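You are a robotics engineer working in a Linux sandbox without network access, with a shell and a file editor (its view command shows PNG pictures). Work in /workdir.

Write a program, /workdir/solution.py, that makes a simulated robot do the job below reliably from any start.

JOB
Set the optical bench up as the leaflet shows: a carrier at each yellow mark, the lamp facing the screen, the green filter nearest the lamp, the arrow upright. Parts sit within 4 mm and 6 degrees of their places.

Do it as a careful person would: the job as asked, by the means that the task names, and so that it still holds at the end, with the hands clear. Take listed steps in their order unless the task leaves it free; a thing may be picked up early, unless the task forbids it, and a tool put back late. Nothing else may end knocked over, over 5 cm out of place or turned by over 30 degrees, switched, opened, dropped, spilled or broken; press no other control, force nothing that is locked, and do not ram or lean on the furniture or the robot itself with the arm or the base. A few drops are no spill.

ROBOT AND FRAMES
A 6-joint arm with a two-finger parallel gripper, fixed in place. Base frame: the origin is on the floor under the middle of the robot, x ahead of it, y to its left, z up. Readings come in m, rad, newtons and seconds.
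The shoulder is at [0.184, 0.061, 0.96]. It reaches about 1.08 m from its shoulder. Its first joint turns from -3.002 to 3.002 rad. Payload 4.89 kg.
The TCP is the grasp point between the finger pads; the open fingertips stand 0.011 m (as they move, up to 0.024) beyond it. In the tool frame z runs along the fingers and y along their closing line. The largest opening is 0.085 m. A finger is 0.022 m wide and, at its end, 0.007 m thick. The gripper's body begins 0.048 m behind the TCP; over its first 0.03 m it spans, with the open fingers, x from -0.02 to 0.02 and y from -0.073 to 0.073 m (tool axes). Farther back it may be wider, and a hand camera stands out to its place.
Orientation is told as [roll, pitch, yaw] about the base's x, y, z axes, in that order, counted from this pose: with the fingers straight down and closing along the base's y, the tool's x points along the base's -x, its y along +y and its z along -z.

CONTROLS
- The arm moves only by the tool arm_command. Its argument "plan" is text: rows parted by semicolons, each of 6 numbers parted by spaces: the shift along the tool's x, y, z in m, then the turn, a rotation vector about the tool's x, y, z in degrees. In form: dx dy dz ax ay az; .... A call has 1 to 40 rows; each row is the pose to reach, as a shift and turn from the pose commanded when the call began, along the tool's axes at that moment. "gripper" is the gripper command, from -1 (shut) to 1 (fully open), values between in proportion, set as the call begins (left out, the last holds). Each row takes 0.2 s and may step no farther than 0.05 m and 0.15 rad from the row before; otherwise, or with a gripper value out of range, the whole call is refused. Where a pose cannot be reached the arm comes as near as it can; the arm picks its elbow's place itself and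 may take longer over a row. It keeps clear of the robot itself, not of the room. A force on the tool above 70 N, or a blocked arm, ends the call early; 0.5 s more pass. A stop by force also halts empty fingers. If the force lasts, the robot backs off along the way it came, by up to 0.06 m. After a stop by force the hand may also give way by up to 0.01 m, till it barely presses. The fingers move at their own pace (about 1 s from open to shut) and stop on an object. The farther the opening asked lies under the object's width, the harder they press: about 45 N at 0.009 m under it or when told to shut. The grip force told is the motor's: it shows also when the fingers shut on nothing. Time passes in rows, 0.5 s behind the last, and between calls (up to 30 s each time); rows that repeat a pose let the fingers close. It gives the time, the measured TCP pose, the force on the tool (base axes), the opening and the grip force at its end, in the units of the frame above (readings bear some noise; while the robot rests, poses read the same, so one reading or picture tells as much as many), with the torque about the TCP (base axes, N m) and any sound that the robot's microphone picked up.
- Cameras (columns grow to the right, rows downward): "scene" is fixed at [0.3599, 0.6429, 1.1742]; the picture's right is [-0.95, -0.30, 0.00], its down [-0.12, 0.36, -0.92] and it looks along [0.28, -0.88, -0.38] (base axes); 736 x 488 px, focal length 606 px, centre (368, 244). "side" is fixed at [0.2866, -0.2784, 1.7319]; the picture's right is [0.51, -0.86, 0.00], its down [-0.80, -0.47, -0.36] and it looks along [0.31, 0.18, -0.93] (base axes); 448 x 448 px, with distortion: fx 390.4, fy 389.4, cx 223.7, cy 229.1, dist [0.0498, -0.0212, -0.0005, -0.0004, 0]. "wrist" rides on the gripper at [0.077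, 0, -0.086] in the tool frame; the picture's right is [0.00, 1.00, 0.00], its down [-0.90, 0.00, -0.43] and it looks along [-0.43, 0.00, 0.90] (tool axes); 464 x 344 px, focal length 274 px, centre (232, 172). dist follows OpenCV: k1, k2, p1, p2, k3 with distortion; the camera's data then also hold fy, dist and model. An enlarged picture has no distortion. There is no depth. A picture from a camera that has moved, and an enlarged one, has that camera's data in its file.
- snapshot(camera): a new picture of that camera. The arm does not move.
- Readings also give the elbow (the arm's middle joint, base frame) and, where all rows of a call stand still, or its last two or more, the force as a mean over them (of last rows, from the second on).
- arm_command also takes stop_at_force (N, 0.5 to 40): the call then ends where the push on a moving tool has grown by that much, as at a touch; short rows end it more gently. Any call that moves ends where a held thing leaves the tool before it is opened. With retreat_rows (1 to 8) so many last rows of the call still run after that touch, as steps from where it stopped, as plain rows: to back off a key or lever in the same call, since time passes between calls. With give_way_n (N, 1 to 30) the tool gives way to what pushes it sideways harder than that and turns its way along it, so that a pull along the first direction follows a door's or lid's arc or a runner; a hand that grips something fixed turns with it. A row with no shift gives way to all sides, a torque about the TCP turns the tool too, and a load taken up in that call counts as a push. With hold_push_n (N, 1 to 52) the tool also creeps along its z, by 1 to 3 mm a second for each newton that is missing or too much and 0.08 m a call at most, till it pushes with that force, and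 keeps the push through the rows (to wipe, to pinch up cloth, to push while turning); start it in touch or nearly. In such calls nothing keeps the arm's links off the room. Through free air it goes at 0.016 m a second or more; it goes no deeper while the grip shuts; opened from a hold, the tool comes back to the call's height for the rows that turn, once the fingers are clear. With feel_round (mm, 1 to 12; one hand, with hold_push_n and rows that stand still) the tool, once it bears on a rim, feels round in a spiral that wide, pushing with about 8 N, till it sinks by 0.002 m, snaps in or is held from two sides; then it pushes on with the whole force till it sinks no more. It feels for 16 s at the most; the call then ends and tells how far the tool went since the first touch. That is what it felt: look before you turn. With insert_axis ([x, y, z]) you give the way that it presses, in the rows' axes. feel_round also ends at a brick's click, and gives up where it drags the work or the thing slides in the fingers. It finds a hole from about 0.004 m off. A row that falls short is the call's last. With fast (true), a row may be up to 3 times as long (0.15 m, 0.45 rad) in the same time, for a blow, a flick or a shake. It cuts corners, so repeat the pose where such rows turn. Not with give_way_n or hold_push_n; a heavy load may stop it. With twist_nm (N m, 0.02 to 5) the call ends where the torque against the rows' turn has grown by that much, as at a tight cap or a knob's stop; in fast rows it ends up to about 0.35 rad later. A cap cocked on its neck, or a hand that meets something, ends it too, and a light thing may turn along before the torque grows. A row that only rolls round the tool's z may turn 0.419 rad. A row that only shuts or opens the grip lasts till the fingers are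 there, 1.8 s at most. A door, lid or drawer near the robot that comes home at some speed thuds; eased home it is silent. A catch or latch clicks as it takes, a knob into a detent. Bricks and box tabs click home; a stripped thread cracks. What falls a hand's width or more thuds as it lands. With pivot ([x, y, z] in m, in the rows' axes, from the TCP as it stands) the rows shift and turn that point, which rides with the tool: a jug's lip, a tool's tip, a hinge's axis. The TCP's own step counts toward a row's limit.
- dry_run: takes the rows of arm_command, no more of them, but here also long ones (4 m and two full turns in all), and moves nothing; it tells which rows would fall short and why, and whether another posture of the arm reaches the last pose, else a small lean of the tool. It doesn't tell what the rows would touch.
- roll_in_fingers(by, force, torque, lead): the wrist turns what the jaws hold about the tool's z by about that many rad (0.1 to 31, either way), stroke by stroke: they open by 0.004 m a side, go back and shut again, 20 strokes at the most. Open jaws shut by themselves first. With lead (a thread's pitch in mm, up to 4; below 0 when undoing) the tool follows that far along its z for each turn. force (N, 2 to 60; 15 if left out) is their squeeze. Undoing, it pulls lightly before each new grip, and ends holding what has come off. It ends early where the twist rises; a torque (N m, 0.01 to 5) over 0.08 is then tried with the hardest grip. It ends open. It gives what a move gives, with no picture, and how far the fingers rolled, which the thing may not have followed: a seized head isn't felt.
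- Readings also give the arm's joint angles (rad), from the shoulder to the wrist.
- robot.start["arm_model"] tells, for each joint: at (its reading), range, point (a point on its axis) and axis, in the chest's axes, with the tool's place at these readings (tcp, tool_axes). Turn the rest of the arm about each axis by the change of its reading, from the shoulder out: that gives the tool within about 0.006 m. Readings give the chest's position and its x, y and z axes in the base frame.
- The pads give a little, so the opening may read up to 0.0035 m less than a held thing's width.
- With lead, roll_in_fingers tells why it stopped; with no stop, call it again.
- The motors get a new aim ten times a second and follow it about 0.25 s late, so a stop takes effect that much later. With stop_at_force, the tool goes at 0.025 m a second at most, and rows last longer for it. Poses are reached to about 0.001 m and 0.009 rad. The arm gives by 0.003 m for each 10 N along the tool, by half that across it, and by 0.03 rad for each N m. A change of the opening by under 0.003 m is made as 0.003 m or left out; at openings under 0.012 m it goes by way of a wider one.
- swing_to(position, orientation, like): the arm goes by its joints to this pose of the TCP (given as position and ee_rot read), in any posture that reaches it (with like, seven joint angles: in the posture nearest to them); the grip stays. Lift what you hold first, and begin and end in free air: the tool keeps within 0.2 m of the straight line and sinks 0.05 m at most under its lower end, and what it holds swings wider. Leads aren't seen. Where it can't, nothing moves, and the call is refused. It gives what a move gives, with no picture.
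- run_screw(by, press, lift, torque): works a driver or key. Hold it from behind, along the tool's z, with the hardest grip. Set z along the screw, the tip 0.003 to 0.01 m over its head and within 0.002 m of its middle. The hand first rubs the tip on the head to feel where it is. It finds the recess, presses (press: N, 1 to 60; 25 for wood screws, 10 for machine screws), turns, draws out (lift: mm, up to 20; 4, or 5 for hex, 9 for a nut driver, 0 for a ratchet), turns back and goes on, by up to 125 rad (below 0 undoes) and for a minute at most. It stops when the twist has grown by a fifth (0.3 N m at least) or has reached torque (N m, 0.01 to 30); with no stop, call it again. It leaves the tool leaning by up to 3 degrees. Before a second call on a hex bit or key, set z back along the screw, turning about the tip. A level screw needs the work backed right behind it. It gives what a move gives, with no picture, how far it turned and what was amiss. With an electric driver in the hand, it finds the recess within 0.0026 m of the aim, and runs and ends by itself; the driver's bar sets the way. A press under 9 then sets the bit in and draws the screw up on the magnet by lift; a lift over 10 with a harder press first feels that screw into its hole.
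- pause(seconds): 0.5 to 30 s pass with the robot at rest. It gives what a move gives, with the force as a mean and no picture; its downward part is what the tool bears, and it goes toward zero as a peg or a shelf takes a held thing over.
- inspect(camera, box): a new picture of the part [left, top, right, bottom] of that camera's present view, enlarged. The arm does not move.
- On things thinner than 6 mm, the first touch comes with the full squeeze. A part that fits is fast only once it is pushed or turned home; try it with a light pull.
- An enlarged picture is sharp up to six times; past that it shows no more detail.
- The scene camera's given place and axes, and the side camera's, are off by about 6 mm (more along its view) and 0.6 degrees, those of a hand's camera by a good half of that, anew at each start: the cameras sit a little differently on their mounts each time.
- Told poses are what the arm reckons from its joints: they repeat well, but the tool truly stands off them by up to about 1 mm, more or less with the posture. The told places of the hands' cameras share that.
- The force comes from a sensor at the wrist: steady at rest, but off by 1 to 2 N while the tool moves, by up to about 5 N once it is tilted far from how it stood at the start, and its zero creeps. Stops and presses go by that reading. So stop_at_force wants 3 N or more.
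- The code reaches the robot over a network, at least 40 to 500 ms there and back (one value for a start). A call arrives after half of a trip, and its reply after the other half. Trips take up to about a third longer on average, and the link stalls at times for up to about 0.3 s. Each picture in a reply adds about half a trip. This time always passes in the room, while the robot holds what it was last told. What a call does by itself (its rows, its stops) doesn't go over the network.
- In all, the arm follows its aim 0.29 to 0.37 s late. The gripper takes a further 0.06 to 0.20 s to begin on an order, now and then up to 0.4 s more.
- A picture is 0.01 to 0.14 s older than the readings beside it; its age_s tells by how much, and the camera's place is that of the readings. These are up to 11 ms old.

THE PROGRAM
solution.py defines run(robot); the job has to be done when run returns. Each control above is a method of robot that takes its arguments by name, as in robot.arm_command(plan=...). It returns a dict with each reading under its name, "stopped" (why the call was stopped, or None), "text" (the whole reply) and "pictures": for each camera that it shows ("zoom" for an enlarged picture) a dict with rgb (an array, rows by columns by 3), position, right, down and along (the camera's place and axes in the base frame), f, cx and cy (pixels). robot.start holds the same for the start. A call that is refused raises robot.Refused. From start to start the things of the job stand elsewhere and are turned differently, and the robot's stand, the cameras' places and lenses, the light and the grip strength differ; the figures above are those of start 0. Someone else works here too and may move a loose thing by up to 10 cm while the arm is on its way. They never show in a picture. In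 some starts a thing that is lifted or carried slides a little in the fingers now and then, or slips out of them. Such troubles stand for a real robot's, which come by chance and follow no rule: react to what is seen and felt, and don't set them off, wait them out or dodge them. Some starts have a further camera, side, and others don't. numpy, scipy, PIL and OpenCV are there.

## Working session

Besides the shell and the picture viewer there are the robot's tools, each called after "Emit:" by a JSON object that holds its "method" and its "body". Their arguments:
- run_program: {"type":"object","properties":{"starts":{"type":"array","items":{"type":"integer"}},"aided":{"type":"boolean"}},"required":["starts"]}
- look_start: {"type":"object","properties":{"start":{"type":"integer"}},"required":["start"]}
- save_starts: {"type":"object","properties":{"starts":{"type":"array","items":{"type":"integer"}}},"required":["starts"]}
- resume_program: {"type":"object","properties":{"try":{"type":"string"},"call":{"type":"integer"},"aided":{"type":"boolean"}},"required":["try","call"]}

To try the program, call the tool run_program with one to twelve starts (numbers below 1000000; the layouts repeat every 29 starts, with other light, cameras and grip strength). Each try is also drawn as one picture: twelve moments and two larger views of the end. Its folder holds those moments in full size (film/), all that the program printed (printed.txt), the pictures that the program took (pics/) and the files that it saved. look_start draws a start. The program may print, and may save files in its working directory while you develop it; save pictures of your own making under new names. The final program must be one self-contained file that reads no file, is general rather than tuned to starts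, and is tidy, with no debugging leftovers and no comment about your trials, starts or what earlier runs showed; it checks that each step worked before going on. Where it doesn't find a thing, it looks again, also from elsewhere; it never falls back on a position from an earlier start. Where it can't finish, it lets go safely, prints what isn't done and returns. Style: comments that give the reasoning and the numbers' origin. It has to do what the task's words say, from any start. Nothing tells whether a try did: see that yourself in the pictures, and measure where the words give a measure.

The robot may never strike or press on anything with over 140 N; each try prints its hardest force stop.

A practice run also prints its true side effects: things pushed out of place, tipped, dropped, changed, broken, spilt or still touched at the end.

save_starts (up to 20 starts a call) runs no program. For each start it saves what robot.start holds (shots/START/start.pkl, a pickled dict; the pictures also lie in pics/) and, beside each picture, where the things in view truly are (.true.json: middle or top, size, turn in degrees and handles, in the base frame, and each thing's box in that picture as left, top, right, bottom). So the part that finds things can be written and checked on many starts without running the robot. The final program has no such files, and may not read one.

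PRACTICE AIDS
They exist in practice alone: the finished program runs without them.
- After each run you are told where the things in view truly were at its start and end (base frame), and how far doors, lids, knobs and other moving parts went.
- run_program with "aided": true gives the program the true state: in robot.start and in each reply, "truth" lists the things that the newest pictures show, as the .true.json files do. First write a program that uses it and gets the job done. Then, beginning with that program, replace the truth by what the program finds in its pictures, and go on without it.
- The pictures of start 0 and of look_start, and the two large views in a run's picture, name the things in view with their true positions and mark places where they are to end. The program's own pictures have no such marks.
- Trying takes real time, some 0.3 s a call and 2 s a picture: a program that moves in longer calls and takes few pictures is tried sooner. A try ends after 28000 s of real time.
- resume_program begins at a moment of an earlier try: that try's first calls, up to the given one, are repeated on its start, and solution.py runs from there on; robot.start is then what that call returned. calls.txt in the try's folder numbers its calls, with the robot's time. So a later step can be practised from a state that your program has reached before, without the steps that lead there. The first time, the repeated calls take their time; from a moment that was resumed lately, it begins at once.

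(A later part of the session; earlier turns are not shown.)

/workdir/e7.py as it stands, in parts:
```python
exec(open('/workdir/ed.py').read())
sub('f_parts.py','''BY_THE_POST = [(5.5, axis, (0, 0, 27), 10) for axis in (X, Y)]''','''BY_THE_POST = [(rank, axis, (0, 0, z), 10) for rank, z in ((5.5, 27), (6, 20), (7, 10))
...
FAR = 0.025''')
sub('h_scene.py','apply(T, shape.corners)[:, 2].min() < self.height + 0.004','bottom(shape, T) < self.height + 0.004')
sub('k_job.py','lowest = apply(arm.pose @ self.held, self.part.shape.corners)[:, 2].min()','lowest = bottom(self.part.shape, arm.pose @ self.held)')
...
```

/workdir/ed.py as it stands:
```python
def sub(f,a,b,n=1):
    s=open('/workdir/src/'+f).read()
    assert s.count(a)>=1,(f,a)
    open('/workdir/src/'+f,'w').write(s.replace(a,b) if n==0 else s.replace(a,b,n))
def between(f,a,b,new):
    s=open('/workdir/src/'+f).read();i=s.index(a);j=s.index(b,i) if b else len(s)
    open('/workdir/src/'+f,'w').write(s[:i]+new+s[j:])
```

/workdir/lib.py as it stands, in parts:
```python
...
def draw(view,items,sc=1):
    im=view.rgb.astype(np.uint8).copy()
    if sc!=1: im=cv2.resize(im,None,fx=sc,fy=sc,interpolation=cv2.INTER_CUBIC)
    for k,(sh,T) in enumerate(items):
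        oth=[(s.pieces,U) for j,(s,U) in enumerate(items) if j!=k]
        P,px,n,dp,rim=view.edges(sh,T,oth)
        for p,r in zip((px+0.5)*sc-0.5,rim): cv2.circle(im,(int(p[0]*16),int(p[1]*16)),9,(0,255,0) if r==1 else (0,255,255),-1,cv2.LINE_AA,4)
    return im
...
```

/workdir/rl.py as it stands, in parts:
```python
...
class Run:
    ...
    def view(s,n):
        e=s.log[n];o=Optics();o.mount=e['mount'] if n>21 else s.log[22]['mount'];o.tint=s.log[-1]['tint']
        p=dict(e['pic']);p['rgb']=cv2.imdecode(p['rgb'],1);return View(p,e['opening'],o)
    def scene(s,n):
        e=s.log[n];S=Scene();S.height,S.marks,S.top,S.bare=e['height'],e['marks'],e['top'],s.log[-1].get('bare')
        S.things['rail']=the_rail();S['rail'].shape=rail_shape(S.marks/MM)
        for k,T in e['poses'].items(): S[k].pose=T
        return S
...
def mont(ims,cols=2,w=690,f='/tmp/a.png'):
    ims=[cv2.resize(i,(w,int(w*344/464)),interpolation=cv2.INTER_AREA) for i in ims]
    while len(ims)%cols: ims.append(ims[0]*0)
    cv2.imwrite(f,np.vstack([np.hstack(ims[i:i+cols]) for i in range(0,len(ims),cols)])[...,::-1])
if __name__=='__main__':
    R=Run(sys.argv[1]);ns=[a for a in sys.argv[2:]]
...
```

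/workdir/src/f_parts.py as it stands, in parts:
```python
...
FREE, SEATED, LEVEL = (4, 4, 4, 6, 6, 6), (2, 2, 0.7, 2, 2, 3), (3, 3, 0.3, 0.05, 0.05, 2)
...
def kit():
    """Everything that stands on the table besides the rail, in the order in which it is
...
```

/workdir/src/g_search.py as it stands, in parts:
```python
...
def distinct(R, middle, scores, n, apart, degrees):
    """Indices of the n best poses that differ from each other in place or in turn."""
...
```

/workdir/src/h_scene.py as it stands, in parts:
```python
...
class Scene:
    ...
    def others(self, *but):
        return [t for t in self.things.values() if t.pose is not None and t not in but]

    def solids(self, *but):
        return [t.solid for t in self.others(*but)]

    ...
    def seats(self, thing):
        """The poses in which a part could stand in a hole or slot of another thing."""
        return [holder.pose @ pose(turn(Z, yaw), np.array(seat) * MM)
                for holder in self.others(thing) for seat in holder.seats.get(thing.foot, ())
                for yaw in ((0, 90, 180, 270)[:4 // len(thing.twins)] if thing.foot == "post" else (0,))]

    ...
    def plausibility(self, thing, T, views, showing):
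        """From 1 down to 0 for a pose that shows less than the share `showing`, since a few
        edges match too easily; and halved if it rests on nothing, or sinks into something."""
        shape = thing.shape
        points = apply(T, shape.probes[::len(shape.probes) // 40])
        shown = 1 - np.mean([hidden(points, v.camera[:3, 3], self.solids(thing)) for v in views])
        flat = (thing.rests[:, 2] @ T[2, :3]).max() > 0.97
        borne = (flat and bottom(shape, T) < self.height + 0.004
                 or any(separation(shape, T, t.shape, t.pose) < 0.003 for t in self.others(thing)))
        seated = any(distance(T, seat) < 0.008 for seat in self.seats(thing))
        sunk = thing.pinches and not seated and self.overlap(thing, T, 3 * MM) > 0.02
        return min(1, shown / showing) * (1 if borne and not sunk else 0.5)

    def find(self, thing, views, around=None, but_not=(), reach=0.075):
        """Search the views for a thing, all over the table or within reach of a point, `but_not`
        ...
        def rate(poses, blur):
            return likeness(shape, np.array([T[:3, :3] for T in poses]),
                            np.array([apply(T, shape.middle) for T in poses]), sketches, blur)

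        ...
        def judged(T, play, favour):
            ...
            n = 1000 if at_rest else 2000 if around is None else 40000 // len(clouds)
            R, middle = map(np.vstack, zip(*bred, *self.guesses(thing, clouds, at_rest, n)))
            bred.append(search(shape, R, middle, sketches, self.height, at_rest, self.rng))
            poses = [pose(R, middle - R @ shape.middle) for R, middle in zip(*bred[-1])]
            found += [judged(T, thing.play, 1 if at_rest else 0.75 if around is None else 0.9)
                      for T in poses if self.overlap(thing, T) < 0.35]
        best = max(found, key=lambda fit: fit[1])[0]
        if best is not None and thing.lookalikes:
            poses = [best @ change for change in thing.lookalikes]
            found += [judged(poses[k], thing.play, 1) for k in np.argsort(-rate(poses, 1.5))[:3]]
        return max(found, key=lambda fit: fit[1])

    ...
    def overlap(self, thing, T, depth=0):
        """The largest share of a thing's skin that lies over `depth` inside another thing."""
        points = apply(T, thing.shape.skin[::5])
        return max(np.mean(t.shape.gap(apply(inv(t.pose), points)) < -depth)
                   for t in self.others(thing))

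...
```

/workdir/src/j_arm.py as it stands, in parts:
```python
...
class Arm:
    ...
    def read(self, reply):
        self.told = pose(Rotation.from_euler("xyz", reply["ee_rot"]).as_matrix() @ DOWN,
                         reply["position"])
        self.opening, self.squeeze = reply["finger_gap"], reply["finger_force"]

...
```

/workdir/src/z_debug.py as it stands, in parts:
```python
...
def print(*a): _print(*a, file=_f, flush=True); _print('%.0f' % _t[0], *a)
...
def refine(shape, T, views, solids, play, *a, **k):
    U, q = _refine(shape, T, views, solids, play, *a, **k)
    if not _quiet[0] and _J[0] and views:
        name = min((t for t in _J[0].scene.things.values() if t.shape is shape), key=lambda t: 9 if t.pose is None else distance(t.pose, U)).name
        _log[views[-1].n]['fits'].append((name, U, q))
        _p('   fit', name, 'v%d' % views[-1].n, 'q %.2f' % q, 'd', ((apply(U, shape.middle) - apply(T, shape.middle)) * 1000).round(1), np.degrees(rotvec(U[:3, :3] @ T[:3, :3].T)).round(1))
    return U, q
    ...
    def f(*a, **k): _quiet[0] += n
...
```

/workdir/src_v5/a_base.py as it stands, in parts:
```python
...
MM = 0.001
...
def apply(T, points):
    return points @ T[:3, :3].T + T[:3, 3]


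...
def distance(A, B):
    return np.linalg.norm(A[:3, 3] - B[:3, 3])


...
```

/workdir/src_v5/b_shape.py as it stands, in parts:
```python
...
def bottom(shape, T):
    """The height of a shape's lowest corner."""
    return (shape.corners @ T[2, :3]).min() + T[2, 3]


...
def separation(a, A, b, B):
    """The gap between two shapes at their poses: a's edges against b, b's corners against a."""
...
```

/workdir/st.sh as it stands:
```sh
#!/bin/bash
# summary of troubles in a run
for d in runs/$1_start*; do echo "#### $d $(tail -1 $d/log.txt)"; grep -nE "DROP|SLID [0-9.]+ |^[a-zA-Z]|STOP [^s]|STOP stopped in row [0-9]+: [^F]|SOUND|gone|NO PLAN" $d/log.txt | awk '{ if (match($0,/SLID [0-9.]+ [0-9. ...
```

Emit:
{"method": "run_program", "body": {"starts": [595,602,605,606,608]}}

```text
start 595: the program ran to its end; ended at 1338 s after 581 calls; force stops 0; side effects: none; picture: runs/019_start595/film.png
truly, at the start (base frame, m): bench rail middle [0.651, -0.162, 0.757], turned -89.0 degrees; rail carrier middle [0.53, -0.207, 0.762], turned 25.0 degrees; rail carrier middle [0.539, -0.278, 0.762], turned -119.0 degrees; rail carrier middle [0.473, -0.397, 0.762], turned -38.0 degrees; rail carrier middle [0.52, -0.466, 0.762], turned 49.0 degrees; rail carrier middle [0.666, -0.499, 0.762], turned -107.0 degrees; single frame middle [0.755, 0.102, 0.784], turned -90.0 degrees; bench lamp middle [0.823, -0.02, 0.758], turned 19.0 degrees; mounted lens middle [0.755, -0.08, 0.791], turned -90.0 degrees; wide frame middle [0.478, 0.135, 0.784], turned -84.0 degrees; double frame middle [0.483, -0.105, 0.754], turned 110.0 degrees; arrow target middle [0.833, -0.184, 0.771], turned -101.0 degrees; picture screen middle [0.814, -0.277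, 0.773], turned -101.0 degrees; aperture plate middle [0.796, -0.37, 0.771], turned -101.0 degrees; colour filter middle [0.781, -0.449, 0.771], turned -101.0 degrees
truly, at the end (base frame, m): bench rail middle [0.651, -0.162, 0.757], turned -89.0 degrees; rail carrier middle [0.652, 0.038, 0.784], turned -89.0 degrees; rail carrier middle [0.653, -0.043, 0.784], turned -89.0 degrees; rail carrier middle [0.654, -0.122, 0.784], turned -89.0 degrees; rail carrier middle [0.655, -0.193, 0.784], turned 91.0 degrees; rail carrier middle [0.658, -0.343, 0.784], turned -89.0 degrees; single frame middle [0.654, -0.122, 0.823], turned -179.0 degrees; bench lamp middle [0.652, 0.036, 0.828], turned 1.0 degrees; mounted lens middle [0.655, -0.193, 0.83], turned -179.0 degrees; wide frame middle [0.658, -0.343, 0.823], turned -179.0 degrees; double frame middle [0.653, -0.043, 0.823], turned -179.0 degrees; arrow target middle [0.654, -0.051, 0.852], turned -179.0 degrees; picture screen middle [0.658, -0.343, 0.854], turned -179.0 degrees; aperture plate middle [0.655, -0.121, 0.852], turned -179.0 degrees; colour filter middle [0.654, -0.033, 0.852], turned -179.0 degrees; plate holder middle [0.807, -0.316, 0.748], turned -101.0 degrees
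END 247 pics 270 cpu 605 MB

start 602: the program ran to its end; ended at 1347 s after 601 calls; force stops 0; side effects: none; picture: runs/019_start602/film.png
truly, at the start (base frame, m): bench rail middle [0.761, -0.194, 0.757], turned -90.0 degrees; rail carrier middle [0.653, -0.204, 0.762], turned 63.0 degrees; rail carrier middle [0.638, -0.28, 0.762], turned -35.0 degrees; rail carrier middle [0.597, -0.378, 0.762], turned -127.0 degrees; rail carrier middle [0.564, -0.461, 0.762], turned -22.0 degrees; rail carrier middle [0.675, -0.485, 0.762], turned 174.0 degrees; single frame middle [0.855, 0.102, 0.784], turned -90.0 degrees; bench lamp middle [0.943, -0.03, 0.756], turned 163.0 degrees; mounted lens middle [0.855, -0.08, 0.791], turned -90.0 degrees; wide frame middle [0.641, 0.003, 0.784], turned -86.0 degrees; double frame middle [0.584, -0.004, 0.754], turned -26.0 degrees; arrow target middle [0.872, -0.243, 0.771], turned -88.0 degrees; picture screen middle [0.875, -0.338, 0.773], turned -88.0 degrees; aperture plate middle [0.878, -0.433, 0.771], turned -88.0 degrees; colour filter middle [0.882, -0.513, 0.771], turned -88.0 degrees; post holder middle [0.645, -0.053, 0.752], turned -86.0 degrees
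truly, at the end (base frame, m): bench rail middle [0.761, -0.194, 0.757], turned -90.0 degrees; rail carrier middle [0.764, 0.006, 0.784], turned 90.0 degrees; rail carrier middle [0.764, -0.074, 0.784], turned -90.0 degrees; rail carrier middle [0.765, -0.154, 0.784], turned -90.0 degrees; rail carrier middle [0.765, -0.224, 0.784], turned -90.0 degrees; rail carrier middle [0.765, -0.373, 0.784], turned 90.0 degrees; single frame middle [0.765, -0.153, 0.823], turned 179.0 degrees; bench lamp middle [0.764, 0.004, 0.828], turned 0.0 degrees; mounted lens middle [0.765, -0.224, 0.83], turned -180.0 degrees; wide frame middle [0.765, -0.373, 0.823], turned 180.0 degrees; double frame middle [0.764, -0.074, 0.823], turned -180.0 degrees; arrow target middle [0.763, -0.083, 0.852], turned -180.0 degrees; picture screen middle [0.765, -0.373, 0.854], turned 180.0 degrees; aperture plate middle [0.765, -0.153, 0.852], turned 179.0 degrees; colour filter middle [0.764, -0.065, 0.852], turned 180.0 degrees; plate holder middle [0.877, -0.378, 0.748], turned -88.0 degrees
END 257 pics 276 cpu 570 MB

start 605: the program ran to its end; ended at 1789 s after 886 calls; force stops 0; side effects: none; picture: runs/019_start605/film.png
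truly, at the start (base frame, m): bench rail middle [0.652, -0.119, 0.757], turned -88.0 degrees; rail carrier middle [0.492, -0.044, 0.762], turned -175.0 degrees; rail carrier middle [0.544, -0.12, 0.762], turned -2.0 degrees; rail carrier middle [0.479, -0.279, 0.762], turned -176.0 degrees; rail carrier middle [0.534, -0.404, 0.762], turned 88.0 degrees; rail carrier middle [0.485, -0.495, 0.762], turned 98.0 degrees; single frame middle [0.758, 0.222, 0.784], turned -88.0 degrees; bench lamp middle [0.811, 0.171, 0.765], turned -114.0 degrees; mounted lens middle [0.764, 0.04, 0.791], turned -88.0 degrees; wide frame middle [0.52, 0.182, 0.784], turned -93.0 degrees; double frame middle [0.464, -0.15, 0.754], turned 13.0 degrees; arrow target middle [0.765, -0.109, 0.771], turned -90.0 degrees; picture screen middle [0.766, -0.204, 0.773], turned -90.0 degrees; aperture plate middle [0.767, -0.299, 0.771], turned -90.0 degrees; colour filter middle [0.769, -0.379, 0.771], turned -90.0 degrees
truly, at the end (base frame, m): bench rail middle [0.652, -0.119, 0.757], turned -88.0 degrees; rail carrier middle [0.649, 0.081, 0.784], turned 92.0 degrees; rail carrier middle [0.652, 0.0, 0.784], turned -88.0 degrees; rail carrier middle [0.654, -0.079, 0.784], turned 92.0 degrees; rail carrier middle [0.657, -0.149, 0.784], turned 92.0 degrees; rail carrier middle [0.661, -0.299, 0.784], turned 92.0 degrees; single frame middle [0.654, -0.078, 0.823], turned -179.0 degrees; bench lamp middle [0.649, 0.078, 0.828], turned 2.0 degrees; mounted lens middle [0.657, -0.149, 0.83], turned -178.0 degrees; wide frame middle [0.662, -0.299, 0.823], turned -178.0 degrees; double frame middle [0.652, 0.0, 0.823], turned -178.0 degrees; arrow target middle [0.653, -0.008, 0.852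], turned -178.0 degrees; picture screen middle [0.661, -0.299, 0.854], turned -178.0 degrees; aperture plate middle [0.654, -0.078, 0.852], turned -179.0 degrees; colour filter middle [0.652, 0.01, 0.852], turned 2.0 degrees; plate holder middle [0.767, -0.244, 0.748], turned -90.0 degrees
556 lamp: the carrier 1 is no longer where it was
1297 filter: the arm was stopped on its way
END 390 pics 503 cpu 678 MB

start 606: the program ran to its end; ended at 1494 s after 733 calls; force stops 0; side effects: none; picture: runs/019_start606/film.png
truly, at the start (base frame, m): bench rail middle [0.782, -0.282, 0.757], turned 91.0 degrees; rail carrier middle [0.657, -0.185, 0.762], turned -156.0 degrees; rail carrier middle [0.632, -0.307, 0.762], turned 20.0 degrees; rail carrier middle [0.675, -0.369, 0.762], turned -87.0 degrees; rail carrier middle [0.614, -0.427, 0.762], turned -90.0 degrees; rail carrier middle [0.657, -0.494, 0.762], turned -148.0 degrees; single frame middle [0.886, 0.16, 0.784], turned -90.0 degrees; bench lamp middle [0.951, 0.071, 0.765], turned -174.0 degrees; mounted lens middle [0.886, -0.022, 0.791], turned -90.0 degrees; wide frame middle [0.619, 0.116, 0.784], turned -92.0 degrees; double frame middle [0.75, 0.139, 0.754], turned 82.0 degrees; arrow target middle [0.9, -0.281, 0.771], turned -93.0 degrees; picture screen middle [0.895, -0.376, 0.773], turned -93.0 degrees; aperture plate middle [0.891, -0.471, 0.771], turned -93.0 degrees; colour filter middle [0.888, -0.551, 0.771], turned -93.0 degrees
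truly, at the end (base frame, m): bench rail middle [0.782, -0.282, 0.757], turned 91.0 degrees; rail carrier middle [0.774, -0.102, 0.784], turned 91.0 degrees; rail carrier middle [0.777, -0.253, 0.784], turned -89.0 degrees; rail carrier middle [0.779, -0.322, 0.784], turned -89.0 degrees; rail carrier middle [0.781, -0.402, 0.784], turned -89.0 degrees; rail carrier middle [0.783, -0.483, 0.784], turned 91.0 degrees; single frame middle [0.779, -0.321, 0.823], turned -179.0 degrees; bench lamp middle [0.783, -0.48, 0.828], turned -179.0 degrees; mounted lens middle [0.778, -0.254, 0.83], turned -179.0 degrees; wide frame middle [0.774, -0.102, 0.823], turned -179.0 degrees; double frame middle [0.781, -0.402, 0.823], turned 1.0 degrees; arrow target middle [0.78, -0.392, 0.852], turned -179.0 degrees; picture screen middle [0.774, -0.102, 0.854], turned 1.0 degrees; aperture plate middle [0.779, -0.321, 0.852], turned 1.0 degrees; colour filter middle [0.781, -0.411, 0.852], turned -179.0 degrees; post holder middle [0.886, 0.068, 0.752], turned -90.0 degrees
END 314 pics 327 cpu 619 MB

start 608: the program ran to its end; ended at 1284 s after 621 calls; force stops 0; side effects: none; picture: runs/019_start608/film.png
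truly, at the start (base frame, m): bench rail middle [0.63, -0.205, 0.757], turned -88.0 degrees; rail carrier middle [0.484, -0.089, 0.762], turned 61.0 degrees; rail carrier middle [0.513, -0.219, 0.762], turned 6.0 degrees; rail carrier middle [0.497, -0.282, 0.762], turned 94.0 degrees; rail carrier middle [0.524, -0.459, 0.762], turned -17.0 degrees; rail carrier middle [0.516, -0.565, 0.762], turned -161.0 degrees; single frame middle [0.751, 0.126, 0.784], turned -95.0 degrees; bench lamp middle [0.814, 0.014, 0.756], turned 74.0 degrees; mounted lens middle [0.736, -0.056, 0.791], turned -95.0 degrees; wide frame middle [0.512, 0.13, 0.784], turned -84.0 degrees; double frame middle [0.609, 0.211, 0.754], turned -56.0 degrees; arrow target middle [0.768, -0.151, 0.771], turned -79.0 degrees; picture screen middle [0.786, -0.244, 0.773], turned -79.0 degrees; aperture plate middle [0.804, -0.337, 0.771], turned -79.0 degrees; colour filter middle [0.82, -0.416, 0.771], turned -79.0 degrees; post holder middle [0.517, 0.075, 0.752], turned -84.0 degrees
truly, at the end (base frame, m): bench rail middle [0.63, -0.205, 0.757], turned -88.0 degrees; rail carrier middle [0.626, -0.005, 0.784], turned 92.0 degrees; rail carrier middle [0.629, -0.085, 0.784], turned -88.0 degrees; rail carrier middle [0.632, -0.164, 0.784], turned 92.0 degrees; rail carrier middle [0.635, -0.236, 0.784], turned -88.0 degrees; rail carrier middle [0.641, -0.385, 0.784], turned 92.0 degrees; single frame middle [0.633, -0.164, 0.823], turned -178.0 degrees; bench lamp middle [0.625, -0.007, 0.828], turned 2.0 degrees; mounted lens middle [0.635, -0.235, 0.83], turned 3.0 degrees; wide frame middle [0.641, -0.385, 0.823], turned -178.0 degrees; double frame middle [0.629, -0.085, 0.823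], turned -177.0 degrees; arrow target middle [0.63, -0.094, 0.852], turned -177.0 degrees; picture screen middle [0.641, -0.385, 0.854], turned -178.0 degrees; aperture plate middle [0.633, -0.164, 0.852], turned -178.0 degrees; colour filter middle [0.629, -0.076, 0.852], turned -177.0 degrees; plate holder middle [0.794, -0.283, 0.748], turned -79.0 degrees
END 267 pics 294 cpu 563 MB
```

```bash
cd /workdir; ls runs/019_start605; cat runs/019_start605/printed.txt | cut -c1-300 | head; head -c 600 chk.py; ./st.sh 019 14
```

```text
calls.txt
film
film.png
log.pkl
log.txt
pics
printed.txt
solution.py
556 lamp: the carrier 1 is no longer where it was
1297 filter: the arm was stopped on its way
END 390 pics 503 cpu 678 MB
import pickle,numpy as np
from lib0 import *
for s in range(29):
    d=pickle.load(open(f'shots/{s}/start.pkl','rb'))
    w=d['pictures']['wrist'];R=rot_of(d['ee_rot'])
    C=np.array([w['right'],w['down'],w['along']]).T
    m=d['arm_model']
    print(s,np.round(R.T@(w['position']-d['position'])*1000,1),np.round(np.degrees(Rot.from_matrix(CAM_R.T@R.T@C).as_rotvec()),2),[c for c,p in d['pictures'].items() if 'dist' in p], np.round((np.array(m['tcp'])+d['chest position']-d['position'])*1000,1))
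#### runs/019_start595 1337.5| 271 END
#### runs/019_start602 1347.2| 277 END
139: 463.6| 171    held v87 q 0.87 [-1.   0.2 -0.2] [ 0.2  8.6 -0.1] SLID 0.7 8.4
253: 855.0| 226    held v154 q 0.87 [0.6 0.3 6.7] [-0.1 -0.3 -0. ] SLID 6.2 0.3
300:1003.5| 243    held v181 q 0.83 [ 2.2 -0.6 -1.6] [-0.8 -2.1 -0.5] SLID 2.9 2.7
#### runs/019_start605 1788.7| 504 END
162: 555.9| 211    held v115 q 0.81 [ 2.2 -0.6  3.1] [-0.1 -2.8  0.1] SLID 3.6 2.8
164:lamp: the carrier 1 is no longer where it was
188: 664.0| 223    SOUND ['heard: thud']
200: 790.3| 341   NO PLAN
204: 874.6| 350   gone lamp
219: 927.0| 369    held v204 q 0.84 [-0.7 -0.6  3.3] [0.1 0.2 0.1] SLID 4.1 0.3
341:1296.9| 427    STOP stopped in row 7: the held thing left the tool; the commanded pose is now the measured one [1.0, -0.3, 0.4] ['heard: thud']
342:filter: the arm was stopped on its way
#### runs/019_start606 1493.7| 328 END
153: 509.3| 197    held v98 q 0.85 [-0.5 -4.7  2. ] [-13.7   0.2  -8.8] SLID 1.1 16.0
#### runs/019_start608 1284.3| 295 END
```

View /workdir/runs/019_start606/film.png

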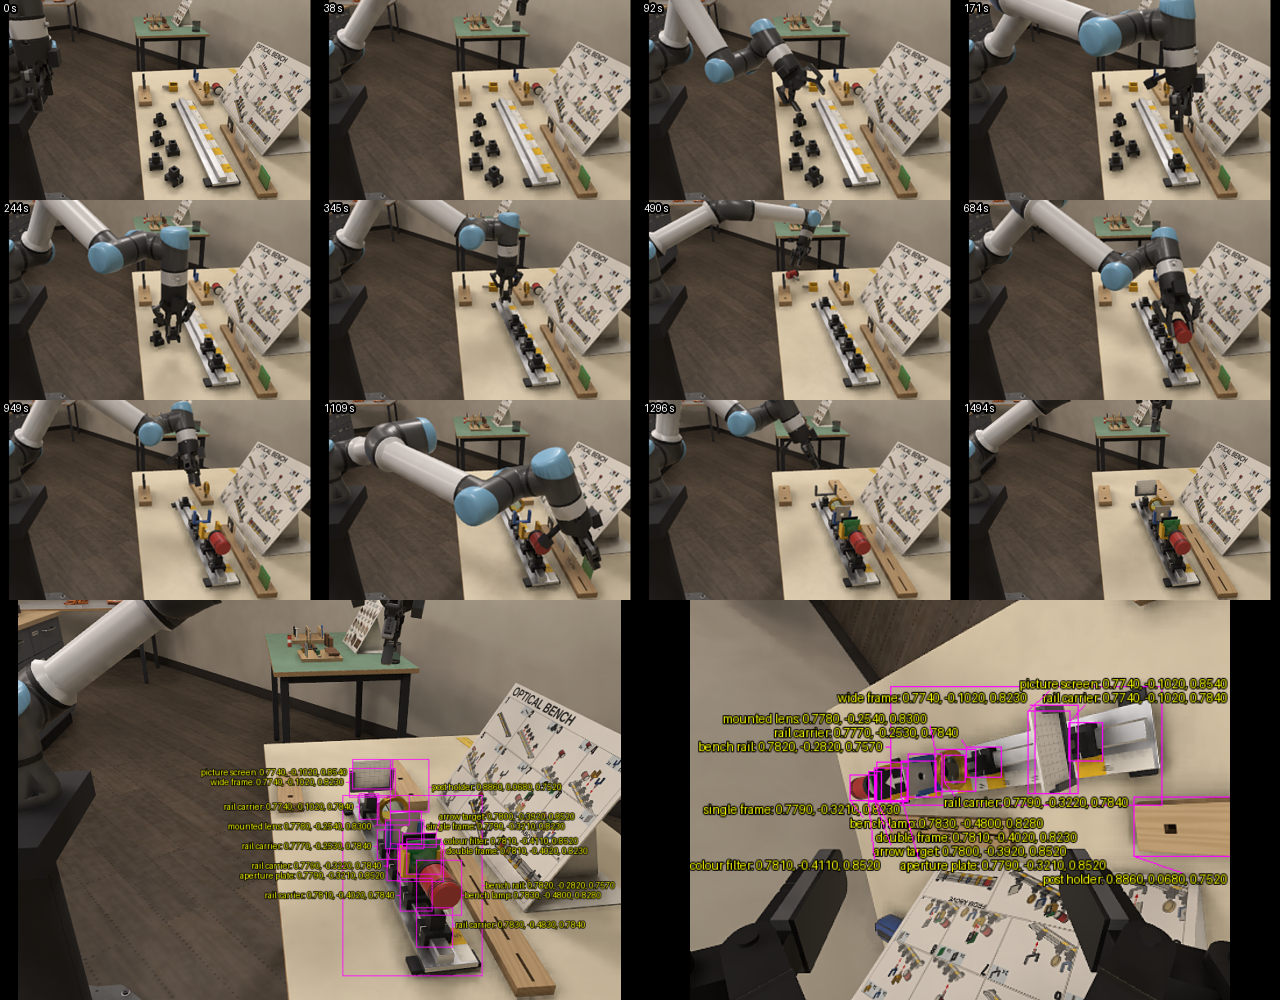

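```bash
cd /workdir; sed -n 138,232p runs/019_start605/log.txt | cut -c1-190; export OMP_NUM_THREADS=1; python3 rl.py 019_start605 114 115 115r 116
```

```text
 428.8| 196    jaws 26.0 -> 26.3 0N [0.5, 1.0, -0.2]
 431.8| 196    fit lamp v85 q 0.81 d [ 0.3 -0.4 -0.1] [-0.   0.1  0.2]
 434.8| 196    fit lamp v86 q 0.84 d [0.1 0.  0.1] [ 0.2 -0.1  0. ]
 434.8| 196    settle [-0.1 -0.1  0.7] [ 0.1 -0.  -0.1]
 436.4| 196    jaws 1.0 -> 10.0 43N [0.4, 0.5, 0.2]
 444.0| 197    held v87 q 0.66 [-0.  -0.4 -0.8] [-0.1  0.3  0.4] 
 450.3| 198    held v88 q 0.62 [ 0.6 -1.  -0.6] [-0.6 -0.1 -0.4] SLID 1.0 0.6
 455.3| 198    STOP stopped in row 16: F [0.5, 0.5, 0.3] []
 456.6| 198    jaws 26.0 -> 25.9 0N [0.4, 0.7, 0.2]
 467.1| 202   find lamp v91 0.53 ([0.6108, 0.3568, 0.7521], 62)
 467.1| 202    fit lamp v91 q 0.66 d [0.5 0.2 1.2] [ 0.7 -3.2  0. ]
 520.3| 207   find lamp v108 0.55 ([0.6115, 0.357, 0.7528], 66)
 520.3| 207    fit lamp v108 q 0.66 d [-0.  -0.  -0.1] [ 0.   0.2 -0.1]
 520.3| 207 == carrier 1
 530.8| 208   find carrier 1 v111 0.68 ([0.6501, 0.0795, 0.7841], 0)
 530.8| 208    fit carrier 1 v111 q 0.82 d [-0.  -0.1  0.2] [ 0.1  0.  -0.1]
 530.8| 208   mis 0.26 [ 0.8 -0.   0.5] [ 0.3  0.4 -0.4]
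 530.8| 208   plan 6.0 rank 0.0 w 62 lean 36 30 room 0.008 0.008 direct +0
 533.0| 208    jaws 78.0 -> 78.1 0N [-0.3, 1.2, -0.9]
 537.6| 208    fit lamp v112 q 0.87 d [-0.3  0.2  0.1] [0. 0. 0.]
 540.5| 208    fit lamp v113 q 0.86 d [ 0.  -0.1 -0.1] [ 0.1 -0.   0. ]
 540.5| 208    settle [-0.2  0.1 -0.2] [ 0.  -0.  -0.1]
 542.1| 208    jaws 53.0 -> 62.2 35N [-0.4, 1.2, 0.1]
 550.0| 210    held v114 q 0.83 [ 0.2 -0.6  0.1] [-0.  -0.   0.2] 
 555.9| 211    held v115 q 0.81 [ 2.2 -0.6  3.1] [-0.1 -2.8  0.1] SLID 3.6 2.8
 555.9| 211    fit carrier 1 v115 q 0.00 d [-0. -0.  0.] [0. 0. 0.]
lamp: the carrier 1 is no longer where it was
 558.2| 211    jaws 53.0 -> 62.2 35N [0.9, 0.0, -0.7]
 563.6| 213    held v116 q 0.81 [ 2.2 -0.6  3.1] [-0.1 -2.8  0.2] 
 568.5| 213    STOP stopped in row 15: F [0.0, 1.5, 0.3] []
 569.7| 213    jaws 70.0 -> 69.9 0N [-0.3, 1.5, -0.2]
 619.9| 217   find lamp v133 0.57 ([0.6108, 0.3572, 0.7531], 65)
 619.9| 217    fit lamp v133 q 0.67 d [0.3 0.1 0.8] [ 0.4 -2.3 -0. ]
 619.9| 217 == carrier 1
 630.2| 219   find carrier 1 v136 0.67 ([0.6504, 0.0793, 0.7842], 0)
 630.2| 219    fit carrier 1 v136 q 0.83 d [0. 0. 0.] [ 0.  0. -0.]
 630.2| 219   mis 0.29 [1.  0.1 0.5] [-0.1  0.  -0.5]
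 630.2| 219   plan 6.8 rank 0.0 w 62 lean 15 53 room 0.008 0.008 direct +0
 632.5| 219    jaws 78.0 -> 78.1 0N [0.0, 1.5, -0.6]
 636.1| 219    fit lamp v137 q 0.85 d [ 0.1  0.  -0.2] [-0.   0.1  0. ]
 639.0| 219    fit lamp v138 q 0.85 d [ 0. -0.  0.] [0.  0.  0.1]
 639.0| 219    settle [0.8 0.2 0.2] [ 0.1 -0.1 -0.2]
 640.6| 219    jaws 53.0 -> 62.2 34N [0.2, 1.1, 0.3]
 648.3| 220    held v139 q 0.81 [-0.7 -0.6 -0.1] [-0.2  0.2  0.2] 
 653.9| 222    held v140 q 0.82 [-0.7 -0.6 -0.1] [-0.3  0.2  0.2] 
 653.9| 222    fit carrier 1 v140 q 0.76 d [ 0. -0. -0.] [-0.   0.1  0.1]
 657.0| 223    held v141 q 0.82 [-0.7 -0.6 -0.1] [-0.3  0.1  0.2] 
 657.0| 223    fit carrier 1 v141 q 0.74 d [ 0.2  0.  -0. ] [-0.   0.1  0.1]
 657.0| 223    settle [ 0.1 -0.5  0.5] [-0.1  0.1 -0.1]
 662.7| 223    in, short -1.5 [0.6, -1.1, -0.8]
 664.0| 223    SOUND ['heard: thud']
 664.0| 223    jaws 78.0 -> 78.1 0N [0.6, -1.3, 0.6]
 674.9| 227   find lamp v144 0.46 ([0.5891, 0.0812, 0.798], 153)
 674.9| 227    fit lamp v144 q 0.72 d [-0.1  0.  -0. ] [-0.  -0.3 -0. ]
 727.2| 231   find lamp v161 0.55 ([0.6162, 0.0764, 0.7674], 59)
 727.2| 231    fit lamp v161 q 0.73 d [ 0.1 -0.   0.1] [-0.  -0.6 -0.1]
 779.9| 236   find lamp v178 0.66 ([0.6157, 0.0765, 0.767], 58)
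 779.9| 237    fit lamp v178 q 0.81 d [-0.   0.  -0.1] [ 0.1  0.3 -0. ]
 779.9| 237 == carrier 1
 790.3| 238   find carrier 1 v181 0.63 ([0.6504, 0.0796, 0.784], 0)
 790.3| 238    fit carrier 1 v181 q 0.78 d [-0.  -0.1  0.4] [ 0.3 -0.3 -0.3]
 790.3| 238   mis 0.25 [0.7 0.2 0.6] [ 0.3  0.4 -0.9]
 790.3| 341   NO PLAN
 790.3| 348   DRAG ('[610.2  75.8 818.9] [  0. 180.   0.]', array([ 17., 129.,   0.]))
 822.5| 348    jaws 0.0 -> 0.0 34N [-0.5, -0.6, -0.5]
 829.1| 349    STOP stopped in row 6: F [0.0, 0.7, 0.9] []
 874.6| 350   gone lamp
 874.6| 357   find lamp v195 0.36 ([0.5808, 0.1298, 0.7657], 58)
 874.6| 365   find lamp v195 0.40 ([0.5808, 0.1298, 0.7661], 56)
 900.0| 366   find lamp v198 0.69 ([0.5808, 0.1292, 0.767], 56)
 900.0| 366    fit lamp v198 q 0.80 d [ 0.  0. -0.] [0. 0. 0.]
 900.0| 366 == carrier 1
 908.5| 367   find carrier 1 v201 0.67 ([0.6504, 0.0794, 0.7843], 0)
 908.5| 367    fit carrier 1 v201 q 0.84 d [-0.  0.  0.] [ 0.1 -0.1 -0. ]
 908.5| 367   mis 0.26 [0.9 0.3 0.5] [ 0.3  0.1 -0.8]
 908.5| 367   plan 1.7 rank 0.0 w 62 lean 19 38 room 0.008 0.008 direct +0
 911.3| 367    jaws 78.0 -> 78.1 0N [-0.3, -0.5, -0.8]
 914.4| 367    fit lamp v202 q 0.86 d [ 0.  -0.   0.2] [-0.1 -0.1  0.2]
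 917.2| 367    fit lamp v203 q 0.81 d [-0.  -0.   0.1] [-0.1 -0.1  0. ]
 917.2| 367    settle [-0.3  0.1 -0.1] [-0.2 -0.1  0.2]
 919.5| 367    jaws 53.0 -> 62.2 42N [0.3, 0.4, 0.0]
 927.0| 369    held v204 q 0.84 [-0.7 -0.6  3.3] [0.1 0.2 0.1] SLID 4.1 0.3
 932.0| 370    held v205 q 0.76 [-0.8 -0.6  3.3] [0.2 0.3 0.2] 
 932.0| 370    fit carrier 1 v205 q 0.79 d [-0.5  0.4 -0.1] [-0.  -0.   0.1]
 935.0| 371    held v206 q 0.78 [-0.8 -0.6  3.4] [0.2 0.2 0.2] 
 935.0| 371    fit carrier 1 v206 q 0.76 d [-0.3 -0.1 -0.1] [ 0.  -0.   0.2]
 935.0| 371    settle [-0.   0.5  0.2] [0.  0.1 0.2]
 940.7| 371    in, short 0.3 [-0.7, 1.8, 1.8]
 942.0| 371    jaws 78.0 -> 78.1 0N [-1.2, 1.4, -0.6]
 952.5| 373   find lamp v209 0.86 ([0.6496, 0.0777, 0.8278], 2)
 952.5| 373    fit lamp v209 q 0.87 d [-0.3  0.   0. ] [ 0.   0.8 -0. ]
 952.5| 373   mis 0.31 [ 0.9 -0.2  0. ] [-1.7 -0.8 -0.2]
 952.5| 373 == double frame
 966.8| 374   find double frame v212 0.66 ([0.465, -0.1504, 0.7543], 90)
 966.8| 374    fit double frame v212 q 0.70 d [0.  0.  0.1] [ 0.2 -0.1 -0.1]
```

View /tmp/a.png

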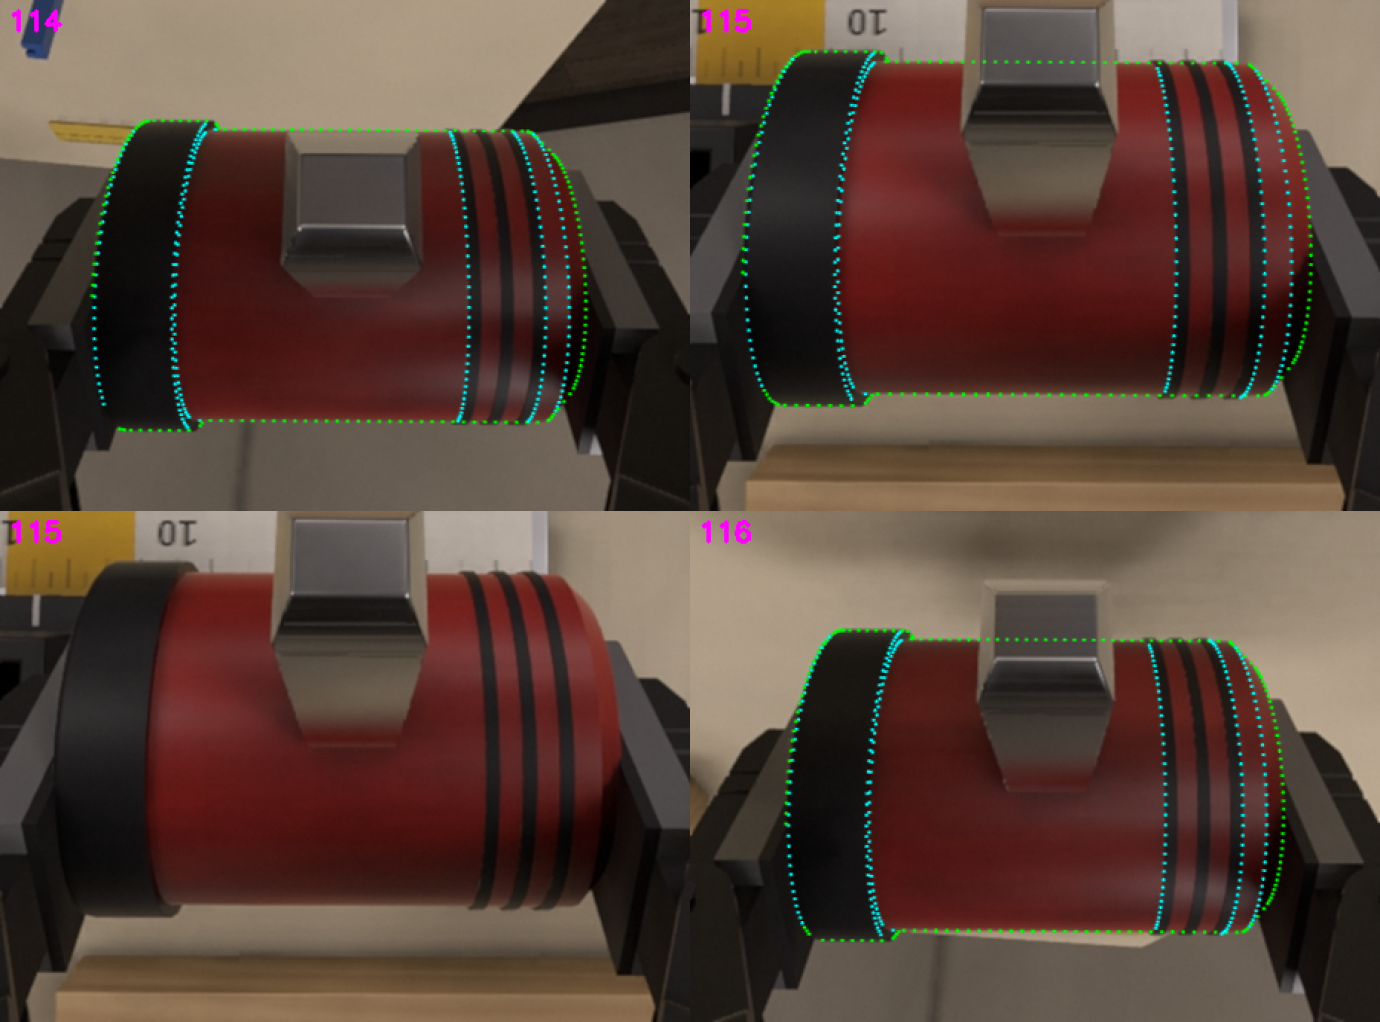

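```bash
cd /workdir; sed -n 128,137p runs/019_start605/log.txt | cut -c1-190; export OMP_NUM_THREADS=1; cat > t27.py <<'EOF'
exec(open('rl.py').read().split("if __name__")[0])
R=Run('019_start605');sh=R.kit['lamp'].shape
ims=[]
for n,m in [(79,81),(80,81),(81,81),(87,87),(88,88),(89,91),(90,91),(91,91),(107,108)]:
    T=[f for f in R.log[m]['fits'] if f[0]=='lamp'][-1][1];im=draw(R.view(n),[(sh,T)]);cv2.putText(im,str(n),(5,20),0,0.6,(255,0,255),2);ims.append(im)
mont(ims,3,464)
EOF
python3 t27.py
```

```text
 379.6| 168    fit carrier 5 v78 q 0.76 d [ 0. -0.  0.] [-0.  -0.1  0.1]
 379.6| 168   mis 0.14 [0.3 0.2 0.5] [ 0.1 -0.1 -0.1]
 379.6| 168 == lamp
 391.0| 170   find lamp v81 0.54 ([0.8116, 0.1697, 0.7651], 99)
 391.0| 170    fit lamp v81 q 0.69 d [0.  0.  0.1] [ 0.  -0.1 -0. ]
 391.0| 170 == carrier 1
 401.2| 171   find carrier 1 v84 0.68 ([0.6503, 0.0795, 0.7843], 0)
 401.2| 171    fit carrier 1 v84 q 0.84 d [0.  0.  0.1] [-0.   0.2 -0. ]
 401.2| 171   mis 0.25 [ 0.8 -0.   0.6] [-0.1  0.  -0.5]
 401.2| 196   plan 10.1 rank 8.8 w 10 lean 2 2 room 0.008 0.008 VIA [527.3 343.6 772.3] [-132.3  -13.5 -113.2]
```

View /tmp/a.png

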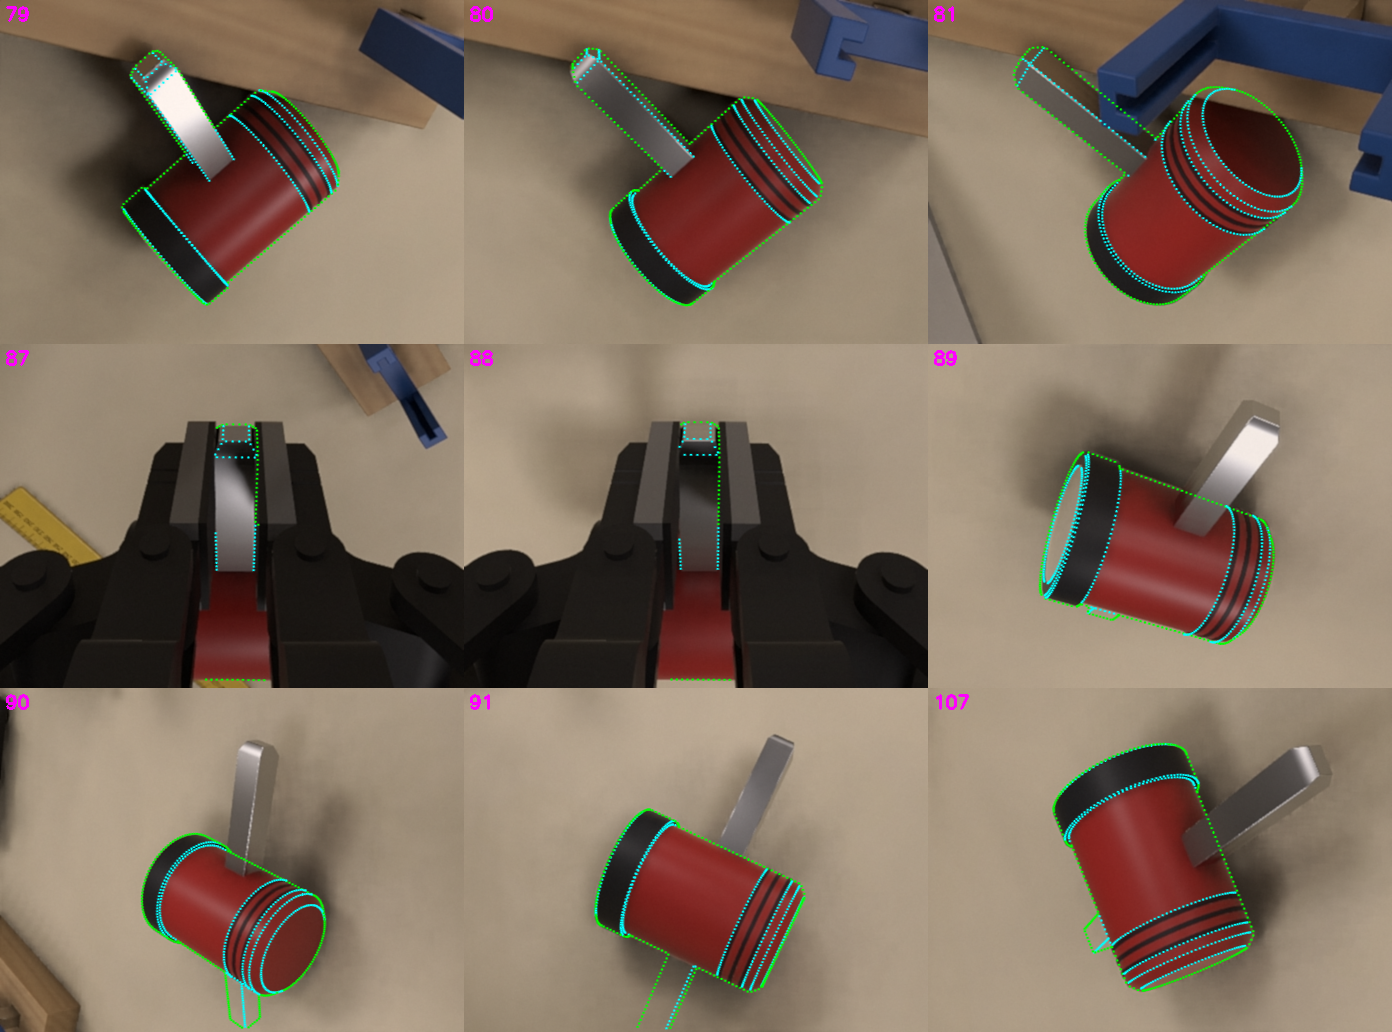

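```bash
cd /workdir; cat > x1.py <<'EOF'
exec(open('/workdir/ed.py').read())
between('h_scene.py','        flat = (thing.rests[:, 2] @ T[2, :3]).max() > 0.97','        return min(1, shown / showing)','''        # A round part may stay at any roll.
        flat = (thing.rests[:, 2] @ T[2, :3]).max() > 0.97 or shape.round.any() and abs(T[2, 1]) < 0.1
        lowest = bottom(shape, T) - self.height
        borne = (flat and lowest < 4 * MM
                 or any(separation(shape, T, t.shape, t.pose) < 3 * MM for t in self.others(thing)))
        seated = any(distance(T, seat) < 8 * MM for seat in self.seats(thing))
        sunk = (thing.pinches and not seated
                and (lowest < -4 * MM or self.overlap(thing, T, 3 * MM) > 0.02))
''')
sub('h_scene.py','''            poses = [best @ change for change in thing.lookalikes]
            found += [judged(poses[k], thing.play, 1) for k in np.argsort(-rate(poses, 1.5))[:3]]
''','''            poses = best @ np.array(thing.lookalikes)
            found += [judged(poses[k], thing.play, 1)
                      for k in distinct(poses[:, :3, :3], poses[:, :3, 3], rate(poses, 1.5), 4, 1, 12)]
''')
EOF
python3 x1.py; export OMP_NUM_THREADS=1; cat > t27.py <<'EOF'
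exec(open('rl.py').read().split("if __name__")[0])
R=Run('019_start605');sh=R.kit['lamp'].shape
ims=[]
for n in 91,108,133,144,161,178:
    S=R.scene(n);t=S['lamp'];V=[R.view(k) for k in (n-2,n-1,n)]
    T,s=S.find(t,V,t.middle);T,q=refine(sh,T,V,S.solids(t),FREE,blurs=(.6,.4,.3));print(n,'%.2f q %.2f'%(s,q),apply(T,sh.middle),'%.0f'%np.degrees(np.arccos(T[2,2])),'%.1f'%(1000*(bottom(sh,T)-S.height)))
    im=draw(V[1],[(sh,T)]);cv2.putText(im,str(n-1),(5,20),0,0.6,(255,0,255),2);ims.append(im)
mont(ims,3,464)
EOF
python3 t27.py; python3 t26.py 019_start605 181 lamp
```

```text
91 0.61 q 0.71 [0.5713 0.3507 0.7653] 99 -0.1
108 0.61 q 0.78 [0.5714 0.3507 0.7649] 99 -0.6
133 0.67 q 0.80 [0.5708 0.3508 0.7653] 99 -0.2
144 0.48 q 0.73 [0.5869 0.0817 0.7966] 146 14.9
161 0.57 q 0.74 [0.581  0.0846 0.7667] 57 -0.1
178 0.66 q 0.81 [0.6157 0.0765 0.7669] 58 0.6
[[-0.509  -0.2272 -0.8302  0.6521]
 [ 0.1597 -0.9727  0.1682  0.0701]
 [-0.8458 -0.047   0.5314  0.7437]
 [ 0.      0.      0.      1.    ]] 0.00059626251630851 [('carrier 1', np.float64(-0.5)), ('rail', np.float64(-3.9))]
[((10, 'carrier 1'), 6), ((10, 'lens'), 29), ((10, 'rail'), 70), ((10, 'reach'), 96), ((10, 'table'), 3), ((42, 'carrier 1'), 73), ((42, 'noescape'), 36), ((42, 'rail'), 2), ((42, 'short holder'), 28), ((42, 'table'), 3), ((42, 'wide frame'), 68), ((62, 'carrier 1'), 10), ((62, 'noescape'), 54), ((62, 'reach'), 34), ((62, 'reach1'), 16), ((62, 'table'), 3), ((62, 'wide frame'), 11)]
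[]
[[ 0.57    0.35    0.7403]
 [ 0.55   -0.49    0.7403]]
drag (np.float64(0.0), array([0.017 , 0.1289, 0.    ])) 7.587836742401123
(True, ['drag 130 lean 0 8s', '5.7/r0.0/w62/l21,38/+0/1s'])
```

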